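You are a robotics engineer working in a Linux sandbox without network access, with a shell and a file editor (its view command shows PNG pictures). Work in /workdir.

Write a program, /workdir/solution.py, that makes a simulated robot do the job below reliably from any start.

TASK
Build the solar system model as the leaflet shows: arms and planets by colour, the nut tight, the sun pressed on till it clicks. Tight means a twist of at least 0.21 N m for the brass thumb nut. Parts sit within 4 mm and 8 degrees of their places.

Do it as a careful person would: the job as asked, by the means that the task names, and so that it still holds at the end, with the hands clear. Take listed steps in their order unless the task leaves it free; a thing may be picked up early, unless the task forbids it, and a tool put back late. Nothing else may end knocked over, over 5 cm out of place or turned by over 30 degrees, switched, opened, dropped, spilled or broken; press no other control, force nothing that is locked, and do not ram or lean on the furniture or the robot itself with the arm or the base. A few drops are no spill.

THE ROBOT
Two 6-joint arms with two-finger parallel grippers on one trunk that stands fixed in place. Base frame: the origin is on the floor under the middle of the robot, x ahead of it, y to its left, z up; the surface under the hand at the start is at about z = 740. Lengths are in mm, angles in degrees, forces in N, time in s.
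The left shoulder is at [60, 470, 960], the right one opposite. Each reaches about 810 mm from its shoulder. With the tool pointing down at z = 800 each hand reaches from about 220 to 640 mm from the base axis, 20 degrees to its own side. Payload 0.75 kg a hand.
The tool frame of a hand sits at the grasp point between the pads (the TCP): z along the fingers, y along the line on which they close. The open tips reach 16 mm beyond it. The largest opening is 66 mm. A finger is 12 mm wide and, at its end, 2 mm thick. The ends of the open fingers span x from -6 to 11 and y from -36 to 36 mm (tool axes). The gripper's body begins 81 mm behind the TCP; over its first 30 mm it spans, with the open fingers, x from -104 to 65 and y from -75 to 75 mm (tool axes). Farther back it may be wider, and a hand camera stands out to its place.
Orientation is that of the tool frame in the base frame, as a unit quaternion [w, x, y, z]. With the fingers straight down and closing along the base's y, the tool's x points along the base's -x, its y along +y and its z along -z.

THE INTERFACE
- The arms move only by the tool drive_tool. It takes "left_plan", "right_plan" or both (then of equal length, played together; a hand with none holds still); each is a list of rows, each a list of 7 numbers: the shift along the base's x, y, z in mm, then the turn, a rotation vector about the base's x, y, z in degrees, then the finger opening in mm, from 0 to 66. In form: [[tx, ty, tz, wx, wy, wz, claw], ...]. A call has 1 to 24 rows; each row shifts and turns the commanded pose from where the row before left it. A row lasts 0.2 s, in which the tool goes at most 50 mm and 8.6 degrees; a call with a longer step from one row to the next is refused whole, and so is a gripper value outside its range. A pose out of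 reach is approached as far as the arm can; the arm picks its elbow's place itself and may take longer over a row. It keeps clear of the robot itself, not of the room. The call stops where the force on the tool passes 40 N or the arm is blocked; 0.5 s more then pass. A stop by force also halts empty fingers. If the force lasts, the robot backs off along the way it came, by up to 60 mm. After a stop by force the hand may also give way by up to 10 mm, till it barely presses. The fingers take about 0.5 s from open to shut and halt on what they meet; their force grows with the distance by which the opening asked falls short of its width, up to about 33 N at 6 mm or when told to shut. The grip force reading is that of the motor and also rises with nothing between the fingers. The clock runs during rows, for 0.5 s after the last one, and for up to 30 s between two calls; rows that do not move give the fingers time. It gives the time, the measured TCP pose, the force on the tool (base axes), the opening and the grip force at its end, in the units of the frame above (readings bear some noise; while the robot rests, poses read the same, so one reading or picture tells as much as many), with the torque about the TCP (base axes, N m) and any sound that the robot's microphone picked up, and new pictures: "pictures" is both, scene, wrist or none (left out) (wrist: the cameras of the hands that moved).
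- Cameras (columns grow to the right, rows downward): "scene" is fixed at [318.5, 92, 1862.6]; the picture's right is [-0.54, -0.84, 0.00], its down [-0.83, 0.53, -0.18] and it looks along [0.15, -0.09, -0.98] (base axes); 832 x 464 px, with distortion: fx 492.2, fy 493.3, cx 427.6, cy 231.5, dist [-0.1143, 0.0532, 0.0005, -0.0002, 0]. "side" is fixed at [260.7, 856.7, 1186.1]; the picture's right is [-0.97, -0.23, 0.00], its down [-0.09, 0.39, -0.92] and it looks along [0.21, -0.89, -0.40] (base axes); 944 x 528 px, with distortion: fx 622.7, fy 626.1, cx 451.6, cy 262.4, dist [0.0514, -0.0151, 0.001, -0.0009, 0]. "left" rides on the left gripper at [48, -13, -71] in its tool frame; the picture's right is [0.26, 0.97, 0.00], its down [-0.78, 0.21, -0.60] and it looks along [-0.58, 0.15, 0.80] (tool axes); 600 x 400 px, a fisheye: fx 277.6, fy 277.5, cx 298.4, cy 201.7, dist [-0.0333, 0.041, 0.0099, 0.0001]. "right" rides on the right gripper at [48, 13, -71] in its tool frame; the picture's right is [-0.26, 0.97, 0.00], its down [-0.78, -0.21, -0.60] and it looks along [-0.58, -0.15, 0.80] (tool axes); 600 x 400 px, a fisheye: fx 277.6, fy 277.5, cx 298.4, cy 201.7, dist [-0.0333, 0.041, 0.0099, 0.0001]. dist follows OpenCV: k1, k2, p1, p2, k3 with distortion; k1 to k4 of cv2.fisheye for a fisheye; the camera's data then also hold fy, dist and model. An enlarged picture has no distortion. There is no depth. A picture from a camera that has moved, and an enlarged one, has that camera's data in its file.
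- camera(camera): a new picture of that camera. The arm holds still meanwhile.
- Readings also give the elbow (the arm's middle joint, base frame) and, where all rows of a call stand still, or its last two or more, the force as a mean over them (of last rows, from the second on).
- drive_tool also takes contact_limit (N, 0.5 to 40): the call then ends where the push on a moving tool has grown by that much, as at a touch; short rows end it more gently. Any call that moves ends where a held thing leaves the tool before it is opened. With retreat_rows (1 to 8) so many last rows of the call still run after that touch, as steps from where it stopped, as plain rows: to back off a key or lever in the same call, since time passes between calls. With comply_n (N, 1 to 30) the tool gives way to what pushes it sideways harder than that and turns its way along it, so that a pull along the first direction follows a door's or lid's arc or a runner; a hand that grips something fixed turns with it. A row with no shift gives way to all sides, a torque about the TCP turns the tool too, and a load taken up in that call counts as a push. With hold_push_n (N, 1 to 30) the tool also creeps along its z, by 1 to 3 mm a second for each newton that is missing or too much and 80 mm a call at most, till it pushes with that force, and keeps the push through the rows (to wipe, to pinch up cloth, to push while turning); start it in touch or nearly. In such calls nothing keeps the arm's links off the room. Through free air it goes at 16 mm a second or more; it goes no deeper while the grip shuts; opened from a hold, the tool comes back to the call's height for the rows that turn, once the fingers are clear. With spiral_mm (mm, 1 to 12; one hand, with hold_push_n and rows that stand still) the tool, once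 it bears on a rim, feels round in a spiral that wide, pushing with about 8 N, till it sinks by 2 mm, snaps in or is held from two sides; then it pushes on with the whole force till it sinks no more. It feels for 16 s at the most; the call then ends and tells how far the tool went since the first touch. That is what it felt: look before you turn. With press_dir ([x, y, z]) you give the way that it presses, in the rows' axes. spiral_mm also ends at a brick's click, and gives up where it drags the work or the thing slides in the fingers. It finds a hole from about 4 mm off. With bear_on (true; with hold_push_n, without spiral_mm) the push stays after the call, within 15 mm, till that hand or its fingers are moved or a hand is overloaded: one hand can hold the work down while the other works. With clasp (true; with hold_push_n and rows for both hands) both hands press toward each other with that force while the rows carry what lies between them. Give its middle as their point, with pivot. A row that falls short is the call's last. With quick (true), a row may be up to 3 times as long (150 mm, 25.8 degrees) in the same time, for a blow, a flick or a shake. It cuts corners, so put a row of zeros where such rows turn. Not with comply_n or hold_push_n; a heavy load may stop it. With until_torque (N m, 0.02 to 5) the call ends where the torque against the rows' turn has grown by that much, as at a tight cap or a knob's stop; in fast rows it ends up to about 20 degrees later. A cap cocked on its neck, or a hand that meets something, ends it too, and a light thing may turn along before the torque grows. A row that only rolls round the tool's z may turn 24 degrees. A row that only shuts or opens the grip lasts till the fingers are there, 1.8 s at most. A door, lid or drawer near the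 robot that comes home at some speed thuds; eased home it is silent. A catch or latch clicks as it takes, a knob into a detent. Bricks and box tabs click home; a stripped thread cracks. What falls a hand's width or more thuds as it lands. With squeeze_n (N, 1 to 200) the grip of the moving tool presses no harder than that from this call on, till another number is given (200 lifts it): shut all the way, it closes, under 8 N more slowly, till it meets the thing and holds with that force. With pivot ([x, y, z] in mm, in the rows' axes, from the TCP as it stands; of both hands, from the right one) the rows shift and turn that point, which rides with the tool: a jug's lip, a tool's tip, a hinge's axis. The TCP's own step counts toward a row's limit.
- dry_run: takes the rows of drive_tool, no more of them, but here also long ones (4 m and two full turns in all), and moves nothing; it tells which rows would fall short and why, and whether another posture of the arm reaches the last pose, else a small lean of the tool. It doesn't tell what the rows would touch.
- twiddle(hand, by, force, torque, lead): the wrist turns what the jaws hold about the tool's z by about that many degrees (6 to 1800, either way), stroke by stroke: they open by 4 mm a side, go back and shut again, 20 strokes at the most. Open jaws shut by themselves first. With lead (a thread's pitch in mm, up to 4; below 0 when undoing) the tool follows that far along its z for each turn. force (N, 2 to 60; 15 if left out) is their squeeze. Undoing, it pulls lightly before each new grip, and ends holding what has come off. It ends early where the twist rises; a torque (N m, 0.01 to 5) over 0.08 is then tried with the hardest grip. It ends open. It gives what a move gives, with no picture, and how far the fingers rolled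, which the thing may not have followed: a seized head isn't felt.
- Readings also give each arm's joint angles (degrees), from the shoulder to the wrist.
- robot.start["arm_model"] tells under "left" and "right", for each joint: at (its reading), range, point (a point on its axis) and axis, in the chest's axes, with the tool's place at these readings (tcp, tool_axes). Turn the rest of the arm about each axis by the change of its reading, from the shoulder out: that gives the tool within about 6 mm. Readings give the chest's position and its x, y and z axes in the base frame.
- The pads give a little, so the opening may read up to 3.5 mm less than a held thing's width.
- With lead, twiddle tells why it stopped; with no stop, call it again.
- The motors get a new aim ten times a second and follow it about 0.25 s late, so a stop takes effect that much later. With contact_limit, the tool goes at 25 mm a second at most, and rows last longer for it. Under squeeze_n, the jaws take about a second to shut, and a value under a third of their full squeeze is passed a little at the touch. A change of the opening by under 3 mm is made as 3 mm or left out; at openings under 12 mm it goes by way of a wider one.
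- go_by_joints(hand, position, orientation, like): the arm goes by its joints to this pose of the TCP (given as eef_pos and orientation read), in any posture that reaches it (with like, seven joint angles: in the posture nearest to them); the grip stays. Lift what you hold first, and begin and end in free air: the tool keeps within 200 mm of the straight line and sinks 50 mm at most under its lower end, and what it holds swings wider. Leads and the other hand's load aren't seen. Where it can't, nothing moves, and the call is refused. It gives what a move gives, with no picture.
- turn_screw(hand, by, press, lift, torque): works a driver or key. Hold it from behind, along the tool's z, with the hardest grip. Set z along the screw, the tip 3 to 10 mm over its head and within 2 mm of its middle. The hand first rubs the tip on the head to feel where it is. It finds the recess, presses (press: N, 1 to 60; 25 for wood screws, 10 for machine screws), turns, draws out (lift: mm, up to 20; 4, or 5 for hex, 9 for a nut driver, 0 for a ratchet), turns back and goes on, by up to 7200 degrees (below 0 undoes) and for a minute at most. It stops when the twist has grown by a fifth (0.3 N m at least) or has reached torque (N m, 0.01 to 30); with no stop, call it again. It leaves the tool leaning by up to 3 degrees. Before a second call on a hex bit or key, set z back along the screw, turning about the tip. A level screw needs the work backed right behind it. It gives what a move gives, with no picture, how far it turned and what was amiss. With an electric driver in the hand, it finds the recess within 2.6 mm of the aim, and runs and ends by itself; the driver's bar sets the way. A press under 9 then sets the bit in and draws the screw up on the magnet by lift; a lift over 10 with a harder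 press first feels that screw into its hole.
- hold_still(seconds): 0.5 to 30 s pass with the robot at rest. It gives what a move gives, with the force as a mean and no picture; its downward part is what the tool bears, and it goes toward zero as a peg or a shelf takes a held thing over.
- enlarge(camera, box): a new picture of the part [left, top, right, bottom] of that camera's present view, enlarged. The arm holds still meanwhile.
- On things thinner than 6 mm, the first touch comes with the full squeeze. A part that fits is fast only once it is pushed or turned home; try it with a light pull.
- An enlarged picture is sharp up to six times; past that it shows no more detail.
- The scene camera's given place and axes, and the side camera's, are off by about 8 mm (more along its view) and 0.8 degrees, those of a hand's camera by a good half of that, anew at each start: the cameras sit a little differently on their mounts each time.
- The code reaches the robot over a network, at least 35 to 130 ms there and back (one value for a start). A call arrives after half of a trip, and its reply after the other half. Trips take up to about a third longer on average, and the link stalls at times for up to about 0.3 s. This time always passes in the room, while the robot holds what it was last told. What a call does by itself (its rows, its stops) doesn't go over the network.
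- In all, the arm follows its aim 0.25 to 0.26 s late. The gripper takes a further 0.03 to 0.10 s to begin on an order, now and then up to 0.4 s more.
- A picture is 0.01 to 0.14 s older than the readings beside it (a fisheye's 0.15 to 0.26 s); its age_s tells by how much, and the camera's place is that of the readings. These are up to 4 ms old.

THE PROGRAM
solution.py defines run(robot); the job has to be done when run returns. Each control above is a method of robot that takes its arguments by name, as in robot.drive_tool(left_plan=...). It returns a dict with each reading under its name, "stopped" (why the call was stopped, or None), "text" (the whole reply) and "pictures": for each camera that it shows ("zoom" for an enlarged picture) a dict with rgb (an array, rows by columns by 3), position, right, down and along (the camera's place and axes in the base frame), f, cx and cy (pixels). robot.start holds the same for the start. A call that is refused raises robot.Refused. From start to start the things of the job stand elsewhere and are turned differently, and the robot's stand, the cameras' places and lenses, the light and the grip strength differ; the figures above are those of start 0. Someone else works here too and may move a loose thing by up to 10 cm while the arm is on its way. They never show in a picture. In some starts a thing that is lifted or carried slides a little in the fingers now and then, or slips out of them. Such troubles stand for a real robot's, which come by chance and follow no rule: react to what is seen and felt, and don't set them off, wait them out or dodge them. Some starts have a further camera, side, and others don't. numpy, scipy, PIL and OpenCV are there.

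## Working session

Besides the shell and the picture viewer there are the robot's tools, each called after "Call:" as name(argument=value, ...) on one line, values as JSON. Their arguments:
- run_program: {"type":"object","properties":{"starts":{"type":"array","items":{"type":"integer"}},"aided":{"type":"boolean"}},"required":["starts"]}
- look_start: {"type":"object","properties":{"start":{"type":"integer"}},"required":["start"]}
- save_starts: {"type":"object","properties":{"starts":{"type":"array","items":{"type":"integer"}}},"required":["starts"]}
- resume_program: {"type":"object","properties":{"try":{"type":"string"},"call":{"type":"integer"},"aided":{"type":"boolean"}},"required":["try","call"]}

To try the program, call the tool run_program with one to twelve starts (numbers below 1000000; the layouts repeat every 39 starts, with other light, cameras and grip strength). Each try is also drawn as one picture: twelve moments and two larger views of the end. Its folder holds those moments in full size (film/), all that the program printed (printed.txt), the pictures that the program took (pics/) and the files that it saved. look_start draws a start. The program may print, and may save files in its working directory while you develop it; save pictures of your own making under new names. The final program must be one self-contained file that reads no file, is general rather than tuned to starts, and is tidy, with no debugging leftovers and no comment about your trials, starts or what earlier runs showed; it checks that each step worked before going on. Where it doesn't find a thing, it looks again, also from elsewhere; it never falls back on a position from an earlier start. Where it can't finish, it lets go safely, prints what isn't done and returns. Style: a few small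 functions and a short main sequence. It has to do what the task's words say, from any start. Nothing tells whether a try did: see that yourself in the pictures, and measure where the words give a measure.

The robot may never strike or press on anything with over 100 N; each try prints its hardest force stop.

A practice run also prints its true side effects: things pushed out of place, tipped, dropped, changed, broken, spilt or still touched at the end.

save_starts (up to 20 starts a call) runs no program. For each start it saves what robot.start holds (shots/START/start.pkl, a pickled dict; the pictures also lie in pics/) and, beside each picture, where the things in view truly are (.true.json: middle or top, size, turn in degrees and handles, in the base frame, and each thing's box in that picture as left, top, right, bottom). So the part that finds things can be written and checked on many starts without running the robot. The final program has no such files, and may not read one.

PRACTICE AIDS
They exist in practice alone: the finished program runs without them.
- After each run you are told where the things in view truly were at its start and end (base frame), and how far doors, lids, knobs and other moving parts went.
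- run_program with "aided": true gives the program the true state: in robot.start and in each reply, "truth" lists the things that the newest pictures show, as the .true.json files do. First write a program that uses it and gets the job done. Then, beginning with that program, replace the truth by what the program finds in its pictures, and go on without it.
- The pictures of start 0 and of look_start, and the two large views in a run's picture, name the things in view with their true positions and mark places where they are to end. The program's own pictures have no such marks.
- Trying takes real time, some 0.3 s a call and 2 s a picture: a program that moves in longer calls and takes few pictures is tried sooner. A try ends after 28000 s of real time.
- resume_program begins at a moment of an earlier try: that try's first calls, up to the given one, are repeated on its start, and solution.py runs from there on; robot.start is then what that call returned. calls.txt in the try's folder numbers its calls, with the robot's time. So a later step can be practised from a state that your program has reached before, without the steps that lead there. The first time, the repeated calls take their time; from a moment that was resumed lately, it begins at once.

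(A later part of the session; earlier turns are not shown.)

```bash
cd /workdir && ls && wc -l src/*.py && cat tmp/a1.py && cat x9.py && cat mk
```

```text
__pycache__
dev.py
dev0.py
dev1.py
dev2.py
devlib.py
lg
lv
mk
mon
mont.py
pics
py
runs
shots
show.py
solution.py
src
src_bak_0100
src_bak_0400
src_bak_0415
src_bak_0820
src_bak_2130
st
start0
strip.py
sub.py
t1.py
t10.py
t11.py
t12.py
t13.py
t14.py
t15.py
t16.py
t17.py
t18.py
t19.py
t2.py
t20.py
t21.py
t22.py
t23.py
t24.py
t25.py
t26.py
t27.py
t28.py
t29.py
t3.py
t30.py
t31.py
t32.py
t33.py
t4.py
t5.py
t6.py
t7.py
t8.py
t9.py
tmp
truth.py
x1.py
x10.py
x11.py
x2.py
x3.py
x4.py
x5.py
x6.py
x7.py
x8.py
x9.py
   132 src/a_math.py
    66 src/b_colour.py
   235 src/b_vision.py
    81 src/c_fit.py
   207 src/d_find.py
   143 src/e_parts.py
   253 src/f_hand.py
    71 src/g_bench.py
   276 src/h_plan.py
   281 src/i_look.py
   372 src/j_skills.py
   133 src/k_site.py
   130 src/l_nut.py
   145 src/m_main.py
  2525 total
import sys; sys.path.insert(0,'/workdir')
from devlib import *
import devlib
for r,tag,nm in (('045_start26','nut','sun'),('045_start26','earth_arm','venus arm')):
    b=offline(r,tag); p=b.parts[nm]
    for k in range(2):
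        t=time.time()
        try: h=spare_plan(b,p,b.hands); print(time.time()-t,h.hand.solve(h.T@h.grasp.G),inv(h.grasp.G)[:3,3])
        except Trouble as e: print(e,len(p.grasps),time.time()-t)
LIMIT[0]=26; CAP[0]=10500
#!/bin/bash
cd /workdir; cat src/[a-y]_*.py dev.py $1 > solution.py; python3 -m py_compile solution.py
```

```bash
cd /workdir && cat src/h_*.py src/k_*.py
```

```text
# ---------------------------------------------------------------- planning ways
MARGIN = 22.


def clearance(hand, room, T, q, far=MARGIN):
    """How far the hand, with what it holds, keeps from the room's solids at a tool pose."""
    points, radii = hand.skin(T, q, hand.held.grasp.width if hand.held else hand.opening)
    if hand.held:
        points, radii = np.vstack([points, at(T @ hand.held.local, hand.held.skin)]), np.r_[radii, np.ones(len(hand.held.skin))]
    return room.clearance(points, radii, far)


def way_is_free(hand, room, stations, ends):
    """Whether a way through joint readings keeps the margin, which may shrink toward the clearances at its two ends."""
    way = [stations[0]]
    for a, b in zip(stations, stations[1:]):
        way += list(np.linspace(a, b, int(np.abs(b - a) @ [10, 10, 8, 3, 3, 2] / 35) + 2)[1:])
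    for i in RANDOM.permutation(len(way)):
        needed = min(MARGIN, *(end - 2 + np.abs(way[i] - way[k]) @ [1.5, 1.5, 1, .3, .3, .2] for end, k in zip(ends, (0, -1))))
        if clearance(hand, room, hand.true_at(way[i]), way[i]) < needed:
            return False
    return True


def find_way(hand, goal):
    """The shortest of many ways that back off, cross over and come in to the goal's joint readings, if any is free."""
    room, start = hand.bench.room(hand), hand.joints()
    ends, legs = [clearance(hand, room, hand.true_at(q), q) for q in (start, goal)], []
    for q in (start, goal):
        backs = [hand.solve(hand.true_at(q) @ pose(-back * Z)) for back in (50, 110)]
        legs.append([q - [0, lift, 0, 0, 0, 0] for lift in (0, 3, 7, 12, 20)] + [back for back in backs if strain(back) < np.inf])
    ways = [[start, a, b, goal] for a in legs[0] for b in legs[1]]
    for way in ways * 3:
        via = (way[1] + way[2]) / 2 + RANDOM.normal(0, 1, 6) * [14, 10, 20, 15, 15, 30] + [0, -12, 12, 0, 0, 0]
        ways += [[*way[:2], via, *way[2:]]] * bool(np.isfinite(strain(via)))
    ways.sort(key=lambda way: np.linalg.norm(np.diff(way, axis=0) * [1, 1, 1, .4, .4, .3], axis=1).sum())
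    return next((way[1:] for way in ways if way_is_free(hand, room, way, ends)), None)


def travel(hand, T, rest=0):
    """Takes the hand to about the pose T by a free way; the other hand is parked where it bars all ways."""
    way = find_way(hand, hand.solve(T))
    if way is None and not hand.other.held:
        park(hand.other)
        way = find_way(hand, hand.solve(T))
    if way is None or hand.swing(way, rest=rest)['stopped']:
        raise Trouble(f'the {hand.name} hand has no free way')


def park(hand):
    """Takes a hand out of the other's way and out of the view from above."""
    goal = hand.solve(pose([230, -480 * hand.side, 1060], facing(180 - 20 * hand.side)))
    if np.abs(goal - hand.joints()).max() > 5:
        way = find_way(hand, goal)
        if way is None or hand.swing(way)['stopped']:
            raise Trouble(f'the {hand.name} hand cannot get out of the way')


def vantage(hand, points, hiders, wish, span=(170, 280), margin=MARGIN, avoid=(), n=2500):
    """A tool pose from which the hand's camera sees the points. wish gives the cost of lines of sight and postures."""
    target, room = points.mean(0), hand.bench.room(hand, avoid)
    R, distance = random_axes(n, 75), RANDOM.uniform(*span, (n, 1))
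    off_axis = RANDOM.uniform(np.clip(np.linalg.norm(points - target, axis=1).max() / distance, .28, .7), .8)
    sights = np.einsum('nij,nj->ni', R, np.cos(off_axis) * Z - np.sin(off_axis) * unit(hand.mount[:3, 3] * [1, 1, 0]))
    eyes = target - distance * sights
    tools = poses(eyes - R @ hand.mount[:3, 3], R)
    q = hand.solve(tools)
    costs = strain(q) + wish(sights, q) + distance[:, 0] / 150 + np.abs(q - hand.joints()).max(1) / 250
    best, least = None, np.inf
    for i in np.argsort(costs)[:500]:
        if costs[i] < least and clearance(hand, room, tools[i], q[i], margin) >= margin:
            depth = cast(hiders + hand.gripper(tools[i], hand.opening)[:2], eyes[i], unit(points - eyes[i]))[1]
            cost = costs[i] + 4 * np.mean(depth < np.linalg.norm(points - eyes[i], axis=1))
            best, least = (tools[i], cost) if cost < least else (best, least)
    if best is None:
        raise Trouble(f'the {hand.name} hand finds no place to look from')
    return best


# ---------------------------------------------------------------- planning grasps
Grasp = namedtuple('Grasp', 'G point width cost')  # the tool's pose in the part's frame, and the point between the pads
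Hold = namedtuple('Hold', 'cost hand grasp T opening')  # a grasp that works with the part at pose T
Route = namedtuple('Route', 'cost first next')  # a way to the seat: the hold that it begins with, and the one that follows
PASSING, TOO_DEAR = 2., 32.  # the cost of passing a part from hand to hand, and that of a route which is not worth trying


def random_grasps(part, n, slightest):
    """Random grasps at the part's handles, as one Grasp of arrays; they may lie at least so far along the fingers."""
    start, end, width, closing, lean, depths, cost = (np.array(column, float)[np.arange(n) % len(column)] for column in zip(*part.handles))
    points, depth = start + RANDOM.random((n, 1)) * (end - start), RANDOM.uniform(depths[:, 0], np.maximum(depths[:, 1], slightest))
    y = unit(RANDOM.normal(size=(n, 3)) * closing)
    R = axes(np.cross(y, np.cross(RANDOM.normal(size=(n, 3)) * lean[:, None] - Z, y)), y) @ rot(-90 * Z)
    between_pads = depth[:, None] * [.17 * (part.kind != 'nut'), 0, 1] + .3 * X
    return Grasp(poses(points - np.einsum('nij,nj->ni', R, between_pads), R), points, width, cost + (depth - depths[:, 0]) / 6)


def effort(hand, tools):
    """The strain of the postures in which a hand is above tool poses, and drawn back from them along its fingers."""
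    return strain(hand.solve(pose(80 * Z) @ tools)) + strain(hand.solve(tools @ pose(-90 * Z)))


def grasps(bench, part, in_reach=False):
    """New random grasps in which the fingers touch the part nowhere else; if need be, only such as a hand reaches
    from above where the part is now. They are added to those known."""
    hand, own, known = bench.hands[0], Room(part.solids), len(part.grasps)
    every = random_grasps(part, *((150000, 13.5) if in_reach else (700, 0)))
    wanted = np.full(len(every.G), not in_reach)
    for each in bench.hands * in_reach:
        tools = part.T @ every.G
        wanted |= (strain(each.solve(tools)) + effort(each, tools) < np.inf) & (tools[:, 2, 2] < -.2)
    for grasp in map(Grasp, *(column[wanted][:700] for column in every)):
        if own.clearance(at(grasp.G, hand.points + (grasp.width + 3) * hand.travel), hand.radii[:len(hand.points)], 3) > .9:
            part.grasps.append(grasp)
    return part.grasps[known:]


def leeway(hand, room, T, q, opening):
    """How far the hand keeps from the room's solids at a tool pose, and on its way back from there along the fingers."""
    points, radii = hand.skin(T, q, opening)
    return min(room.clearance(points - back * T[:3, 2], radii, 8) for back in (0, 15, 40, 70))


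def holds(hand, choices, places, extra, room, plays, floor, care=1):
    """For each grasp, the hold at the best of the part's places at which the hand gets to it and away again.
    extra is the cost of each place, plays are the gaps beside the part to try, floor gives the fingers' lowest level.
    An awkward posture costs the more, the more care is asked for; so does a pose like one in which the hand has lately failed."""
    if not choices:
        return []
    tools = places[None] @ np.array([grasp.G for grasp in choices])[:, None]
    q = hand.solve(tools)
    costs = (care * strain(q) + effort(hand, tools)) / 3 + extra + (angle(tools[..., :3, 2], -Z) / 45) ** 2
    costs += sum(np.exp(-(((tools - T) * [1.6, 1.6, 1.6, .01]) ** 2).sum((2, 3))) for T in hand.failures)
    found = []
    for grasp, cost, tool, joints in zip(choices, costs, tools, q):
        best = Hold(np.inf, hand, grasp, None, None)
        for k, play in product(np.argsort(cost + RANDOM.random(len(cost)) / 4)[:3 + 60 // len(choices)], plays):
            opening, tight = min(grasp.width + 2 * play, OPEN), .12 * (plays[0] - play)
            if cost[k] + tight < best.cost - .2:
                points, radii = hand.skin(tool[k], joints[k], opening)
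                spare = (points[:, 2] - 2 * np.minimum(radii, 10)).min() - floor(grasp)
                gap = leeway(hand, room, tool[k], joints[k], opening) if spare > .3 else 0
                total = cost[k] + tight + 3 / max(gap, .1) + .5 / (max(spare, 0) + .5) + grasp.cost
                best = Hold(total, hand, grasp, places[k], opening) if gap > .8 and total < best.cost else best
        found.append(best)
    return found


def pick_holds(hand, part, choices):
    """The holds by which a hand can take a part from where it rests. An arm may be gripped a little askew."""
    skin, bench = at(part.T, part.skin), hand.bench
    skews = np.array([0, -12, 12, -24, 24] if part.kind == 'arm' else [0])
    places = np.array([part.T @ pose(part.middle) @ turn(skew * X) @ pose(-part.middle) for skew in skews])

    def floor(grasp):
        lowest = skin[np.linalg.norm((skin - at(part.T, grasp.point))[:, :2], axis=1) < 8 + grasp.width / 2, 2].min()
        return np.clip(TABLE + BOARD + 2, lowest - 7 * (part.kind == 'ring'), lowest) - .5

    room = Room(bench.solids(part) + bench.walls(skin[:, 2].min()) + bench.snags)
    return holds(hand, choices, places, np.abs(skews) / 8, room, (9, 5), floor)


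def seat_holds(hand, part, choices, short=0.):
    """The holds by which a hand can bring a part to its seat, or so much short of it, and let go of it there."""
    places = np.array([part.goal @ pose(short * Z, rot(way * Z)) for way in ([0] if part.kind == 'arm' else range(0, 360, 15))])
    room = Room(hand.bench.solids(part) + hand.bench.walls())
    found = holds(hand, choices, places, 0., room, (5, 3), lambda grasp: TABLE + 12, 6)
    return [hold._replace(cost=hold.cost + (norm(hold.grasp.point[:2]) / 22) ** 2) for hold in found]


def hands_apart(a, b):
    """How far two grippers at the same part keep from each other, also while either comes or goes."""
    gaps = []
    for mover, holder in ((a, b), (b, a)):
        room, hand = Room(holder.hand.gripper(holder.grasp.G, holder.grasp.width)), mover.hand
        points = hand.points + min(mover.grasp.width + 12, OPEN) * hand.travel
        for back in (0, 25):
            gaps.append(room.clearance(at(mover.grasp.G, points - back * Z), hand.radii[:len(points)], 10))
            if gaps[-1] < 3:
                return gaps[-1]
    return min(gaps)


def meeting(give, take, n=6000):
    """A pose of the part in the air at which both hands can hold it, or None."""
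    bench, R = give.hand.bench, random_axes(n, 70)
    tools = poses(RANDOM.uniform([bench.edge + 70, -150, 880], [bench.edge + 260, 150, 960], (n, 3)), R)
    places, costs = tools @ inv(give.grasp.G), (tools[:, 2, 3] - 880) / 100
    for hold in (give, take):
        for back in (0, 60):
            costs = costs + strain(hold.hand.solve(places @ hold.grasp.G @ pose(-back * Z))) / 2
        costs = costs + (angle((places @ hold.grasp.G)[:, :3, 2], -Z) / 60) ** 4
    fixed = bench.solids(*(hand.held for hand in bench.hands)) + bench.walls(CLUTTER)
    for i in np.argsort(costs)[:40]:
        if costs[i] < 5 and all(clear_of(hold, places[i], Room(fixed), MARGIN + 3) for hold in (give, take)) and \
                clear_of(take, places[i], Room(give.hand.solids(tools[i], give.grasp.width)[-3:]), 15):
            return places[i]


def clear_of(hold, T, room, margin):
    tool = T @ hold.grasp.G
    return room.clearance(*hold.hand.skin(tool, hold.hand.solve(tool), hold.opening), margin) >= margin


def cheapest(choices):
    return min(choices, key=lambda choice: choice.cost)


def thinned(choices, count):
    """At most so many of the choices, in the order of their cost: all the cheapest, and ever fewer of the dearer ones."""
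    ranked = sorted((choice for choice in choices if choice.cost < TOO_DEAR), key=lambda choice: choice.cost)
    return [ranked[i - 1] for i in np.unique(np.geomspace(1, len(ranked) + .5, count).astype(int))] if ranked else []


def best_pass(gives, takes, best):
    """The cheapest route on which a part is passed from one of some holds to one of the others; or the best route so far."""
    gives, takes = thinned(gives, 400), thinned(takes, 400)
    for cost, give, take in thinned((Route(a.cost + b.cost + PASSING, a, b) for a in gives for b in takes), 4000):
        if cost < best.cost - .8:
            gap = hands_apart(give, take)
            if gap >= 3 and cost + 8 / gap < best.cost - .1 and meeting(give, take) is not None:
                best = Route(cost + 8 / gap, give, take)
    return best


def feeders(hand, part, takes):
    """Some holds of a hand from which the part can be passed to one of the other hand's; each costs what is still to be done."""
    takes, gives = thinned(takes, 25), [Hold(grasp.cost, hand, grasp, None, grasp.width + 12) for grasp in part.grasps[:120]]
    routes = [best_pass([give], takes, Route(TOO_DEAR, None, None)) for give in gives]
    return [route.first._replace(cost=route.cost) for route in routes if route.first]


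def best_route(part, holds, seats, best, passes):
    """The cheapest route from each hand's holds to those at the seat with up to so many passes; or the best route so far."""
    for count in range(passes):
        if count and best.cost > 7 + 3.5 * count:
            seats = {hand: feeders(hand, part, seats[hand.other]) for hand in seats}
        elif count:
            break
        for hand in holds:
            best = best_pass(holds[hand], seats[hand.other], best)
    return best


def plan(bench, part):
    """The hold by which to pick a part up so that it can be seated, by the same hand or after it is passed between them; or None."""
    picks, seats, part.grasps = {hand: [] for hand in bench.hands}, {hand: [] for hand in bench.hands}, []
    best = Route(TOO_DEAR, None, None)
    for good_enough, passes in ((7, 1), (9, 1), (11, 1), (16, 3)):
        choices = grasps(bench, part)
        for hand in bench.hands:
            picks[hand] += pick_holds(hand, part, choices)
            seats[hand] += seat_holds(hand, part, choices)
            best = cheapest([best, *(Route(a.cost + b.cost - a.grasp.cost, a, b) for a, b in zip(picks[hand], seats[hand]))])
        best = best_route(part, picks, seats, best, passes)
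        if best.cost < good_enough:
            note('PLAN', part.name, len(part.grasps), best.cost, brief(best.first), brief(best.next))
            return best.first


def present_hold(hand):
    part = hand.held
    return Hold(0., hand, part.grasp._replace(G=inv(part.local)), part.T, part.grasp.width + 12)


def onward(hand):
    """The next hold on the held part's way: the present grasp at the seat, or one of the other hand."""
    part, now = hand.held, present_hold(hand)
    direct = cheapest(seat_holds(hand, part, [now.grasp], short)[0] for short in (0, 5))
    seats = {each: seat_holds(each, part, part.grasps) for each in hand.bench.hands}
    best = best_route(part, {hand: [now]}, seats, Route(min(direct.cost - PASSING, TOO_DEAR), now, direct), 3)
    if best.next.cost == np.inf:
        raise Trouble(f'the {part.name} cannot be seated as it is held')
    note('ONWARD', best.cost, brief(best.next))
    return best.next


# ---------------------------------------------------------------- making room for the model
PIN_RADII = np.array([SOCKET_RING + length - 12 for _, _, length, _ in PLANETS.values()])
SWEEP = np.maximum(PIN_RADII + [radius for *_, radius in PLANETS.values()], 95)


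def gap_to_site(points, base, middles):
    """For each middle that the base may be slid to, how far points lie outside the finished model there and outside the base's way."""
    offsets, ways = points[:, :2] - middles[:, None, :2], (base[:3, 3] - middles)[:, None, :2]
    turns = np.degrees(np.arctan2(offsets[..., 1], offsets[..., 0])) - bearing(base[:3, 0])
    along = np.clip((offsets * ways).sum(-1) / ((ways ** 2).sum(-1) + 1), 0, 1)
    beside = np.linalg.norm(offsets - along[..., None] * ways, axis=-1) - 75
    return np.minimum(np.linalg.norm(offsets, axis=-1) - np.interp(turns, np.arange(0, 360, 45), SWEEP, period=360), beside)


def gaps_of_parts(bench, middles):
    return {part: gap_to_site(at(part.T, part.skin[:40]), bench.base.T, middles).min(1) for part in bench.loose()}


def choose_site(bench):
    """The place on bare table for the base's middle at which the hands reach all its seats and few parts are in the way."""
    start = bench.base.T
    middles = np.vstack([start[:3, 3], bench.places[np.minimum(bench.rim, bench.off_boards()) > 92]])
    pins = middles[:, None] + [radius * heading(bearing(start[:3, 0]) + 45 * i) for i, radius in enumerate(PIN_RADII)]

    def beyond(hand, points, reach):
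        return np.maximum(np.linalg.norm(points[..., :2] - shoulder(hand)[:2], axis=-1) - reach, 0)

    costs = (beyond('right', middles, 550) / 18) ** 2 + (beyond('left', middles, 570) / 50) ** 2
    costs += ((beyond('right', pins, 600) / 70) ** 2 + np.maximum(bench.edge + 20 - pins[..., 0], 0) / 90).sum(1)
    costs += ((beyond('right', pins[:, :3], 570) / 25) ** 2).sum(1) + (np.maximum(STAND + 65 - pins[..., 0].min(1), 0) / 15) ** 2
    costs += np.linalg.norm(middles - start[:3, 3], axis=1) / 200
    costs += sum((2 if part.kind == 'arm' else 1.2) * np.clip((40 - gap) / 20, 0, 1) for part, gap in gaps_of_parts(bench, middles).items())
    note('site', start[:3, 3], bearing(start[:3, 0]), costs[0], middles[costs.argmin()], costs.min())
    return middles[costs.argmin()]


def in_the_way(bench):
    return [part for part, gap in gaps_of_parts(bench, bench.site[None]).items() if gap[0] < 20]


def spare_holds(hand, part, choices, takers=()):
    """The holds by which a hand can lay a part on the table or a board, away from the other parts and from the model's site,
    and in reach of the takers. A ball, which may roll, is kept far from the table's rim."""
    bench, places, off_boards = hand.bench, hand.bench.places, hand.bench.off_boards()
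    others = np.vstack([at(other.T, other.skin[:40]) for other in bench.loose() + bench.model() if other is not part])
    gaps = [np.min([bench.rim, np.abs(off_boards), distances(bench.walls(TABLE + BOARD), places + 12 * Z)], 0) + 15,
            gap_to_site(places, bench.base.T, bench.site[None])[0] - 15, cdist(places[:, :2], others[:, :2]).min(1) - 10]
    costs = np.exp((35 + part.size - np.min(gaps, 0)) / 15) + np.exp((70 + 60 * part.stemmed - bench.rim) / 30)
    far = {name: np.exp((np.linalg.norm(places - shoulder(name), axis=1) - 650) / 40) for name in SIDE}
    costs += sum(far[each.name] for each in {hand, *takers}) + np.minimum(far['right'], 2 * PASSING)
    spots = np.argsort(costs)[(100 * RANDOM.random(150) ** 4).astype(int)]
    R = Rotation.from_rotvec(RANDOM.uniform(0, 2 * np.pi, (150, 1)) * Z).as_matrix() @ RANDOM.choice([*part.rests, part.T[:3, :3]], 150)
    heights = BOARD * (off_boards[spots] < 0) - (R @ part.skin.T)[:, 2].min(1)
    lying = poses(places[spots] - R @ part.middle * [1, 1, 0] + heights[:, None] * Z, R)
    return holds(hand, choices, lying, costs[spots], Room(bench.solids(part) + bench.walls()), (7,), lambda grasp: TABLE - 4)


def set_down(hand, takers=()):
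    """Lays the held part down at a spare place."""
    part = hand.held
    hold = spare_holds(hand, part, [present_hold(hand).grasp], takers)[0]
    if hold.T is None:
        raise Trouble(f'there is no place to lay the {part.name} down')
    tool = hold.T @ hold.grasp.G
    park(hand.other)
    travel(hand, above_clutter(hand, tool, Z))
    hand.line_to(pose(12 * Z) @ tool, within=4, tries=2, mm=25)
    hand.line_to(tool, tries=1, mm=4)
    hand.push(1, 1)
    note('set down', part.name, part.centre, int(angle(part.T[:3, 2], Z)), hand.miss(tool))
    let_go(hand, 7)
    withdraw(hand)


def spare_plan(bench, part, takers):
    """The hold by which to pick a part up so that the same hand can lay it down at a spare place."""
    routes, part.grasps = [], []
    for good_enough in (9, 12, 20, 40, 40, np.inf):
        choices = grasps(bench, part, good_enough > 9)
        routes += [Route(a.cost + b.cost, a, b) for hand in bench.hands
                   for a, b in zip(pick_holds(hand, part, choices), spare_holds(hand, part, choices, takers))]
        if cheapest(routes).cost < good_enough:
            note('SPARE', part.name, len(part.grasps), cheapest(routes).cost, brief(cheapest(routes).first))
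            return cheapest(routes).first
    raise Trouble(f'no hand can take the {part.name} out of the way')


def clear_away(bench, part, takers=()):
    """Moves a loose part out of the model's way, to where the takers reach it."""
    if not part.carrier:
        views = locate(bench, part)
        pick(part, spare_plan(bench, part, takers), views)
    set_down(part.carrier, takers)
    locate(bench, part)


def drag_plan(bench):
    """The hand, the grasp at the post and the tool poses by which to slide the base to its site."""
    start, choices, ways = bench.base.T, grasps(bench, bench.base), []
    stations = poses(np.linspace(start[:3, 3], bench.site, 12), [start[:3, :3]] * 12)
    tools = stations[None] @ np.array([grasp.G for grasp in choices])[:, None]
    for hand in bench.hands:
        q = hand.solve(np.concatenate([pose(70 * Z) @ tools[:, :1], tools], 1))
        costs = strain(q).max(1) + (angle(tools[:, 0, :3, 2], -Z) / 25) ** 2 - 2 * np.abs(tools[:, 0, :3, 1] @ unit(bench.site - start[:3, 3]))
        costs[np.abs(np.diff(q, axis=1)).max((1, 2)) > 45] = np.inf
        ways.append((costs.min(), hand, choices[costs.argmin()], tools[costs.argmin()]))
    cost, *way = min(ways, key=lambda way: way[0])
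    if cost == np.inf:
        raise Trouble('no hand reaches the base')
    return way


def drag_base(bench):
    """Slides the base to its site by its post, with some of its weight taken off the table."""
    base, (hand, grasp, tools) = bench.base, drag_plan(bench)
    hand.opening = 30
    park(hand.other)
    travel(hand, pose(70 * Z) @ tools[0])
    hand.line_to(pose(60 * Z) @ tools[0])
    hand.line_to(tools[0], mm=15)
    take(hand, base, grasp)
    hand.lean(5 * Z)
    shift = pose(hand.T[:3, 3] - tools[0][:3, 3])
    hand.along([shift @ tool for tool in tools[1:]], mm=15)
    hand.line_to(shift @ tools[-1], within=10, tries=1, mm=8)
    hand.push(2, 1)
    let_go(hand, 11)
    base.put(upright(base.T))
    hand.line_to(pose(75 * Z) @ hand.T, within=8, tries=2, mm=15)
    locate_base(bench)
    note('dragged', base.T[:3, 3] - bench.site, bearing(base.T[:3, 0]))
```

```bash
cd /workdir && cat src/g_*.py src/j_*.py
```

```text
# ---------------------------------------------------------------- the robot at its table
CLUTTER = TABLE + 75  # whatever lies loose on the table or the boards stays below this level
STAND = 178.  # the robot's stand reaches so far ahead


class Bench:
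    """The robot with its two hands, and all that is known of the parts on the table."""

    def __init__(self, robot):
        self.robot, self.readings = robot, robot.start
        self.hands = [Hand(self, name) for name in SIDE]
        self.parts, self.boards = make_parts(), make_boards()
        self.base, self.site, self.edge, self.places, self.rim = self.parts['base'], None, 210., None, None
        self.snags, self.clicked = [], False

    def call(self, control, **arguments):
        try:
            reply = getattr(self.robot, control)(**arguments)
        except self.robot.Refused as refusal:
            raise Trouble(f'the robot refused a move: {refusal}')
        if 'left_eef_pos' in reply:
            self.readings = reply
        self.clicked |= any('heard' in line and ('click' in line or 'snap' in line) for line in reply['text'].splitlines())
        return reply

    def free_hand(self, point):
        """The empty hand that is best placed for a point."""
        return min((hand for hand in self.hands if not hand.held), key=lambda hand: norm(shoulder(hand.name) - point))

    def solids(self, *but):
        return [s for part in self.parts.values() if part not in but and part.local is not None for s in placed(part.solids, part.T)]

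    def loose(self):
        return [part for part in self.parts.values() if part.on and not part.carrier and part.local is not None]

    def model(self):
        """The base and the parts that are seated on it."""
        return [part for part in self.parts.values() if part.seated]

    def arms(self):
        return [part for part in self.model() if part.kind == 'arm']

    def load(self, arm):
        """An arm and the parts that are seated on it, from the lowest up."""
        return [arm] + [top for part in self.model() if part.on is arm for top in self.load(part)]

    def fitted(self):
        """The solids of the seated parts, in the base's frame."""
        return [s for part in self.model()[1:] for s in placed(part.solids, inv(self.base.T) @ part.T)]

    def walls(self, level=TABLE):
        """The robot's own stand, the back of the table, where the leaflet leans, and what of the boards rises over a level."""
        boards = [s for board in self.boards if board.local is not None for s in placed(board.solids, board.T)]
        return [box([-300, -700, 0], [STAND, 700, 836], 'black'),
                box([0, -700, -50], [300, 700, 280], 'unknown', pose([self.edge + 430, 0, TABLE], rot(30 * Y))),
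                *(s for s in boards if s.T[2, 3] + s.half[2] > level + 4)]

    def room(self, hand, more=()):
        """All that a hand has to keep clear of on its way."""
        clutter = box([self.edge, -700, 0], [1000, 700, CLUTTER], 'unknown')
        return Room(self.solids(hand.held) + self.walls(CLUTTER) + hand.other.solids() + [clutter, *more])

    def on_table(self, places):
        return cKDTree(self.places[self.rim > 0, :2]).query(places[:, :2])[0] < 40

    def off_boards(self):
        """How far each place of the table lies outside the boards' outlines."""
        outside = [np.abs(at(inv(board.T), self.places)[:, :2]) - board.solids[0].half[:2] for board in self.boards]
        return np.max(outside, 2).min(0)


# ---------------------------------------------------------------- handling
def above_clutter(hand, T, way):
    """The tool pose, moved back along a direction, at which the hand and what it holds are above the clutter."""
    lowest = min([at(T, 16 * Z)[2] - 8] + [at(T @ part.local, part.skin)[:, 2].min() for part in [hand.held] if part])
    length = max((CLUTTER + MARGIN - lowest) / way[2], 40)
    return next((pose(k * way) @ T for k in np.linspace(length, 25, 8) if strain(hand.solve(pose(k * way) @ T)) < np.inf), T)


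def withdraw(hand):
    """Draws the open hand back along its fingers."""
    T = hand.T
    hand.line_to(T @ pose(-18 * Z), within=4, tries=2, mm=9)
    hand.line_to(above_clutter(hand, T, -T[:3, 2]), within=8, tries=2)


def take(hand, part, grasp):
    """Shuts the fingers on a part, which they centre, and checks by their gap that they hold it."""
    T = part.T
    hand.set_opening(0)
    gap = hand.reads('finger_gap')
    note('gap', gap, grasp.width, gap_between(hand.T, T @ grasp.G))
    if not -5 < gap - grasp.width < 2.5:
        hand.set_opening(grasp.width + 14)
        raise snag(hand, 'fingers met something') if gap > grasp.width else Trouble(f'the {hand.name} hand missed the {part.name}')
    hand.held, part.grasp, hand.bench.clicked = part, grasp, False
    off = at(inv(hand.T) @ T, grasp.point) - at(inv(grasp.G), grasp.point)
    part.put(hand.T @ pose(off * [1, 0, 1]) @ inv(grasp.G), hand)


def close_in(hand, T):
    """Brings the open fingers along their length to a pose, unless they meet something on the way."""
    hand.line_to(T @ pose(-13 * Z), within=1.5, tries=3, weights=(1, 1, .6, .5, .5, .5))
    hand.line_to(T, tries=1, mm=5)
    note('close in', hand.miss(T))
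    if norm(hand.miss(T)[:3]) > 7 or hand.miss(T)[:3] @ T[:3, 2] > 4.5:
        raise snag(hand, 'fingers met something')
    hand.line_to(T, within=1.3, tries=3, mm=5, weights=(1, 1, 1, .4, .4, .4))


def snag(hand, what):
    """Notes that something unseen may stand at the fingertips."""
    hand.bench.snags += [ball(5, 0, 'unknown').moved(hand.T @ pose([3, s * hand.opening / 2, 14])) for s in (-1, 1)]
    return Trouble(f'the {hand.name} {what}')


def come_to(part, hold, views):
    """Brings the open fingers round a part, after a last look from close by. Returns the part's pose as it is seen."""
    hand, G = hold.hand, inv(part.T) @ hold.T @ hold.grasp.G
    hand.opening, hiders = hold.opening, hand.bench.solids(part)
    park(hand.other)
    travel(hand, above_clutter(hand, part.T @ G, -(part.T @ G)[:3, 2]))
    hand.line_to(part.T @ G @ pose(-30 * Z), within=2, rest=2)
    view = hand.picture(at(part.T, hold.grasp.point), min(part.size + 15, 55))
    T = refine([view] + views[-2:], part, part.T, about_middle(part, part.T, 3, 3), hiders, 3.).T
    note('last look', overlap([view], part, T, hiders), gap_between(part.T, T))
    if overlap([view], part, T, hiders) < .3:
        raise Trouble(f'the {part.name} is no longer where it was')
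    close_in(hand, T @ G)
    return T


def pick(part, hold, views):
    """Takes a part from where it rests and lifts it."""
    hand = hold.hand
    part.put(come_to(part, hold, views))
    take(hand, part, hold.grasp)
    start = hand.T
    hand.line_to(pose(22 * Z) @ start, within=4, tries=2, mm=8)
    hand.line_to(above_clutter(hand, start, Z), within=8, tries=2, mm=20)


def let_go(hand, play):
    part, hand.held = hand.held, None
    if part.carrier is hand:
        part.put(part.T)
    hand.set_opening(hand.reads('finger_gap') + 2 * play + 1)


def watch(hand, goal, earlier=()):
    """Puts the other hand where its camera sees the held part and the place that it is to go to, from a new side."""
    bench, part, other = hand.bench, hand.held, hand.other
    near, other.opening = part.core[np.linalg.norm(part.core - part.foot, axis=1) < 45], OPEN
    points, across = np.vstack([at(part.T, near), at(goal, near[::3]) + 4 * Z]), hand.T[:3, 1]

    def wish(sights, q):
        return ((angle(sights, -Z) - 65) / 20) ** 2 + (np.abs(sights @ across) - .7) ** 2 * 4 + sameness(sights, points, earlier)

    final = goal @ inv(part.local)
    avoid = [s for back in (0, 70) for s in hand.solids(final @ pose(-back * Z), part.grasp.width + 12)]
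    travel(other, vantage(other, points, bench.solids(part, part.on) + hand.solids(), wish, (150, 330), avoid=avoid), rest=3)


def in_hand(hand, part, mm, degrees):
    """Covariance of a held part's pose: it may have slid and turned between the pads."""
    J, R = np.eye(6), block_diag(hand.T[:3, :3], hand.T[:3, :3])
    J[:3, 3:] = np.radians(np.cross(np.eye(3), part.T[:3, :3] @ part.grasp.point))
    tilt = degrees if part.stemmed else degrees / 2
    return J @ R @ spread([mm, mm / 2, mm], [tilt, degrees, tilt]) @ R.T @ J.T


def sight_support(bench, part, views):
    """The pose of what a part goes on, and the views shifted to agree on it."""
    on, prior, hiders = part.on, spread([3, 3, 1.5], [.3, .3, 2]), placed(part.solids, part.T)
    below = [on.on, on] if part.kind == 'ring' else [on]
    views = [view.behind(bench.solids(part, *below)) for view in views]
    if on is bench.base:
        T, _, share, views = fit(views, on.solids, on.T, prior, hiders, reaches(views, part.T, 4))
    else:
        T, share, views = sight_arm(views, below, prior, hiders)
    note('support', share, gap_between(below[0].T, T))
    if share < .25:
        raise Trouble(f'the {on.name} is not where it was')
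    if on is bench.base:
        on.put(upright(T))
    for view in views:
        view.slack = .15
    return T @ inv(below[0].T) @ on.T, views


def shows_stem(view, part, T, goal):
    """Whether nothing hides a ball's stem or the pin that it is to go on."""
    eye, points = view.T[:3, 3], np.array([at(T, part.foot + 4 * Z), at(goal, part.foot + 4 * Z)])
    hiders = placed(part.solids[:1] + part.solids[2:], T) + view.hiders
    return (cast(hiders, eye, unit(points - eye))[1] > np.linalg.norm(points - eye, axis=1) - 6).all()


def measure(hand):
    """Makes out with both cameras how the hand holds its part, and where the part's seat is. Returns the latter.
    The other camera looks from further sides until a ball's stem shows plainly from two, or is seen to be on its pin."""
    bench, part = hand.bench, hand.held
    target, radius = at(part.T, part.foot), 60 if part.on is bench.base else 48
    pictures = [hand.picture(target, radius)]
    for count in range(3):
        if count:
            watch(hand, tool_for(part, part.goal, 0) @ part.local, pictures)
        pictures.append(hand.other.picture(target, radius))
        on, views = sight_support(bench, part, pictures)
        hiders = placed(part.on.solids, on)
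        T, _, plain = aim_stem(views, part, track(views, part, part.T, in_hand(hand, part, 2, 4), hiders), hiders, part.T)
        offset = at(T, part.foot) - at(on @ part.seat, part.foot)
        note('measure', _, gap_between(part.T, T), offset, sum(shows_stem(view, part, T, on @ part.seat) for view in views))
        if not part.stemmed or norm(offset * [2, 2, 1]) < 5 or plain and sum(shows_stem(view, part, T, on @ part.seat) for view in views) > 1:
            break
    part.put(T, hand)
    return on @ part.seat


def hand_over(giver, hold):
    """Passes the held part to the other hand."""
    part, taker, G = giver.held, hold.hand, hold.grasp.G
    T = meeting(present_hold(giver), hold)
    if T is None:
        raise Trouble(f'the hands find no place to pass the {part.name}')
    taker.opening = min(hold.grasp.width + 14, OPEN)
    travel(giver, T @ inv(part.local))
    giver.line_to(T @ inv(part.local), within=5)
    travel(taker, part.T @ G @ pose(-70 * Z))
    taker.line_to(part.T @ G @ pose(-35 * Z), within=2, rest=2)
    views = [h.picture(at(part.T, hold.grasp.point), min(part.size + 15, 55)) for h in (taker, giver)]
    T = aim_stem(views, part, track(views, part, part.T, about_middle(part, part.T, 3, 4)), (), part.T).T
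    note('handover look', gap_between(part.T, T))
    shifted = part.turned(T, part.T) > 15 or norm(at(T, hold.grasp.point) - at(part.T, hold.grasp.point)) > 15
    part.put(T, giver)
    if shifted:
        raise Trouble(f'the {part.name} has shifted in the fingers')
    close_in(taker, T @ G)
    take(taker, part, hold.grasp)
    let_go(giver, 6)
    giver.line_to(giver.T @ pose(-20 * Z), within=4, tries=2, mm=9)
    giver.line_to(giver.T @ pose(-60 * Z), within=8, tries=1)


def pass_on(part):
    """Passes a held part between the hands until it is held so that it can be seated; returns that hold."""
    for _ in range(6):
        hold = onward(part.carrier)
        if hold.hand is part.carrier:
            return hold
        hand_over(part.carrier, hold)
    raise Trouble(f'no grip will do to seat the {part.name}')


def tool_for(part, goal, lift):
    """The tool pose that holds the part so high over its goal; a round part keeps the way that it is turned."""
    if part.kind != 'arm':
        goal = goal @ turn(rotvec(inv(goal) @ part.T) * Z)
    return pose(lift * Z) @ goal @ inv(part.local)


def bring(hold):
    """Carries the held part to a little above its seat, where the other hand's camera watches it."""
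    hand, part = hold.hand, hold.hand.held
    park(hand.other)
    tool = pose((part.stroke + 11) * Z) @ hold.T @ inv(part.local)
    travel(hand, above_clutter(hand, tool, Z))
    hand.line_to(above_clutter(hand, tool, Z), within=5, tries=2)
    hand.line_to(tool, within=2, tries=2)
    watch(hand, hold.T)


def go_down(hand, goal, attempt):
    """Lines the held part up just over its seat and lowers it; it is pushed only where it does not plainly bear on a rim.
    Returns whether the hand has gone down as far as the part slides freely."""
    part = hand.held
    miss = hand.line_to(tool_for(part, goal, part.stroke + 2), within=.9, tries=7, point=at(part.local, part.foot), weights=(1, 1, .4, .3, .3, .3))
    note('hover', miss, part.offset(goal) - part.stroke * Z)
    if miss > 3:
        return False
    hand.along([pose((part.stroke - 6 - part.offset(goal)[2]) * Z) @ hand.T], mm=2)
    note('entry', part.offset(goal) - part.stroke * Z)
    on_rim = part.offset(goal)[2] > part.stroke - 3.5
    if on_rim and attempt % 3 == 2 and not part.stemmed:
        hand.push(5, .6, spiral_mm=3)
    elif on_rim and norm(part.offset(goal)[:2]) > 2.4:
        return False
    for feel in range(3):
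        if feel:
            hand.push(5, .6, spiral_mm=1)
        hand.push(5, .6 + max(part.offset(goal)[2] - part.proud, 0) / 11)
        note('pushed', part.offset(goal))
        if not part.proud + 5 < part.offset(goal)[2] < part.stroke - 12:
            break
    return part.offset(goal)[2] < part.proud + 5


def insert(hand):
    """Puts the held part on its seat, and sees that it is on before the hand lets go; after a miss it lifts it and tries again."""
    part, held, room = hand.held, hand.held.local, Room(hand.bench.solids(hand.held) + hand.bench.walls())
    for attempt in range(8):
        goal = measure(hand)
        if part.turned(part.local, held) > 12 or norm((part.local - held)[:3, 3]) > 8:
            raise Trouble(f'the {part.name} has shifted in the fingers')
        tool = tool_for(part, goal, 0)
        note('leeway', leeway(hand, room, tool, hand.solve(tool), part.grasp.width + 6))
        if leeway(hand, room, tool, hand.solve(tool), part.grasp.width + 6) < -1.5:
            raise Trouble(f'the {hand.name} hand has no room to seat the {part.name}')
        if go_down(hand, goal, attempt) and part.rise(measure(hand)) < min(part.proud + 6, part.stroke - 5):
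            return
        hand.line_to(pose((part.stroke + 6 - part.offset(goal)[2]) * Z) @ hand.T, within=3, tries=2, mm=6, rest=2)
    raise Trouble(f'the {part.name} does not go on to its seat')


def sight_seated(views, part, on):
    """The pose of a part that has been put on its seat but may not be down all the way; on is the pose of its support."""
    goal, hiders = on @ part.seat, placed(part.on.solids, on)
    prior = about_middle(part, goal, 2, 2)
    found = [refine(views, part, pose(rise * Z) @ goal, prior, hiders) for rise in np.arange(0, min(part.stroke, 16), 3.5)]
    found.append(track(views, part, pose(part.proud * Z) @ goal, prior, hiders))
    return aim_stem(views, part, max(found, key=lambda match: match.score), hiders, goal)


def seat(hold):
    """Brings the held part to its seat, lets go of it and notes where it is then seen."""
    hand, part, bench = hold.hand, hold.hand.held, hold.hand.bench
    bring(hold)
    insert(hand)
    room = Room(bench.solids(part) + bench.walls())
    wide = [play for play in (7, 9, 12) if leeway(hand, room, hand.T, hand.joints(), min(part.grasp.width + 2 * play, OPEN)) > 3.5]
    note('let go', wide)
    let_go(hand, max([(hold.opening - hold.grasp.width) / 2] + wide))
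    withdraw(hand)
    views = [h.picture(at(part.goal, part.middle), min(part.size + 20, 70)) for h in bench.hands]
    on, views = sight_support(bench, part, views)
    T, score, _ = sight_seated(views, part, on)
    note('CHECK', part.name, score, gap_between(on @ part.seat, T))
    part.put(part.on.T @ inv(on) @ T)
    if score < .06:
        raise Trouble(f'the {part.name} is not to be seen in its place')


def hold_from_above(hand, part, point, tool_point, opening, lean):
    """The hold with a point of the tool at a point of a part on its seat; the fingers may lean by so many degrees."""
    choices = [Grasp(pose(point - R @ tool_point, R), point, opening - 2, angle(R[:, 2], -Z) / 6) for R in random_axes(200, lean)]
    room = Room(hand.bench.solids(part) + hand.bench.walls() + hand.bench.snags)
    return cheapest(holds(hand, choices, part.goal[None], 0., room, (1,), lambda grasp: TABLE))


def approach(hold):
    """Brings a hand's open fingers to a hold."""
    hand, T = hold.hand, hold.T @ hold.grasp.G
    hand.opening = hold.opening
    travel(hand, T @ pose(-70 * Z))
    hand.line_to(T @ pose(-45 * Z))
    close_in(hand, T)


def press(bench, part, forces):
    """Presses a part down with the fingertips, with one force after the other until it clicks. Returns whether it did."""
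    (level, gap), bench.clicked = part.crown, False
    point = (level + part.offset(part.goal)[2] + 4) * Z
    hold = cheapest(hold_from_above(hand, part, point, [2.75, 0, 16], gap, 30) for hand in bench.hands)
    if hold.T is None:
        raise Trouble(f'no hand gets at the {part.name} from above')
    hand = hold.hand
    park(hand.other)
    approach(hold)
    for force in forces:
        if not bench.clicked:
            hand.push(force, 2)
            note('press', force, at(hand.T, [2.75, 0, 16]) - at(part.goal, level * Z), np.array(hand.reads('contact_force')), hand.reads('finger_gap'))
    hand.line_to(pose(15 * Z) @ hand.T, tries=1, mm=6)
    withdraw(hand)
    return bench.clicked


def lying_over(bench, part):
    """The loose parts that would be lifted along with this one."""
    way = np.vstack([at(part.T, part.skin) + lift * Z for lift in (10, 18, 26)])
    return [other for other in bench.loose() if other is not part and distances(placed(other.solids, other.T), way).min() < -2]


def fetch(bench, part, views):
    """Picks a loose part up so that it can be seated; if no hand can, it is first laid where both get at it."""
    for other in lying_over(bench, part):
        clear_away(bench, other)
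        views = locate(bench, part)
    hold = plan(bench, part)
    if hold is None:
        clear_away(bench, part, bench.hands)
        raise Trouble(f'no hand can bring the {part.name} to its place')
    pick(part, hold, views)
    save(bench, part.name + ' picked')


def install(bench, part):
    """Gets a part from wherever it is on to its seat. A ball that rests with its middle over its pin can only be on that pin."""
    if not part.carrier:
        views = locate(bench, part)
        if norm((part.T - part.goal)[:3, 3]) < 25 and part.on is not bench.base:
            with contextlib.suppress(Trouble):
                sight_support(bench, part, views)
        if part.stemmed and norm((part.T - part.goal)[:3, 3]) < 7:
            part.put(pose(part.centre))
        if part.rise(part.goal) > part.stroke - 5:
            fetch(bench, part, views)
        elif part.rise(part.goal) > part.proud + 2.5 and part.crown:
            press(bench, part, (6,) if part.kind == 'ring' else (6, 12))
            locate(bench, part)
    if part.carrier:
        seat(pass_on(part))
    if part.rise(part.goal) > part.proud + 2.5:
        raise Trouble(f'the {part.name} does not sit in its place')
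    part.put(part.goal @ pose(part.rise(part.goal) * bool(part.proud) * Z), part.on)


def askew(arm):
    """How far an arm has swivelled, as the shift of its pin."""
    return at(arm.T, arm.tip) - at(arm.goal, arm.tip)


def straighten(bench, arm):
    """Swivels an arm back into line: the fingers shut on its planet, across the arm, a little beyond where that ought to be."""
    top, way = bench.load(arm)[-1], -unit(askew(arm))
    back = pose(way * min(1.6 * norm(askew(arm)), norm(askew(arm)) + 2.2))
    choices = [grasp for grasp in grasps(bench, top) if grasp.width > 15 and abs(grasp.G[1, 1]) > .9]
    room, found = Room(bench.solids(*bench.load(arm)[1:]) + bench.walls() + bench.snags), []
    for hand in bench.hands:
        ends = [holds(hand, choices, T[None], 0., room, (7, 4), lambda grasp: TABLE + 22) for T in (top.T, back @ top.T)]
        found += [a._replace(cost=a.cost + b.cost, opening=min(a.opening, b.opening)) for a, b in zip(*ends) if a.cost + b.cost < np.inf]
    if found:
        hold = cheapest(found)
        note('straighten', arm.name, askew(arm), brief(hold))
        hand, T = hold.hand, back @ come_to(top, hold, []) @ hold.grasp.G
        hand.line_to(T, within=.8, tries=4, mm=3, weights=(1, 1, .5, .3, .3, .3))
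        hand.set_opening(0)
        hand.line_to(pose(way * (hand.miss(T)[:3] @ way)) @ hand.T, within=1, tries=3, mm=3, weights=(1, 1, 1, .2, .2, .2))
        note('centred', hand.miss(T), hand.miss(T)[:3] @ way, hand.reads('finger_gap'))
        hand.set_opening(hold.opening)
        arm.put(arm.goal, arm.on)
        withdraw(hand)
```

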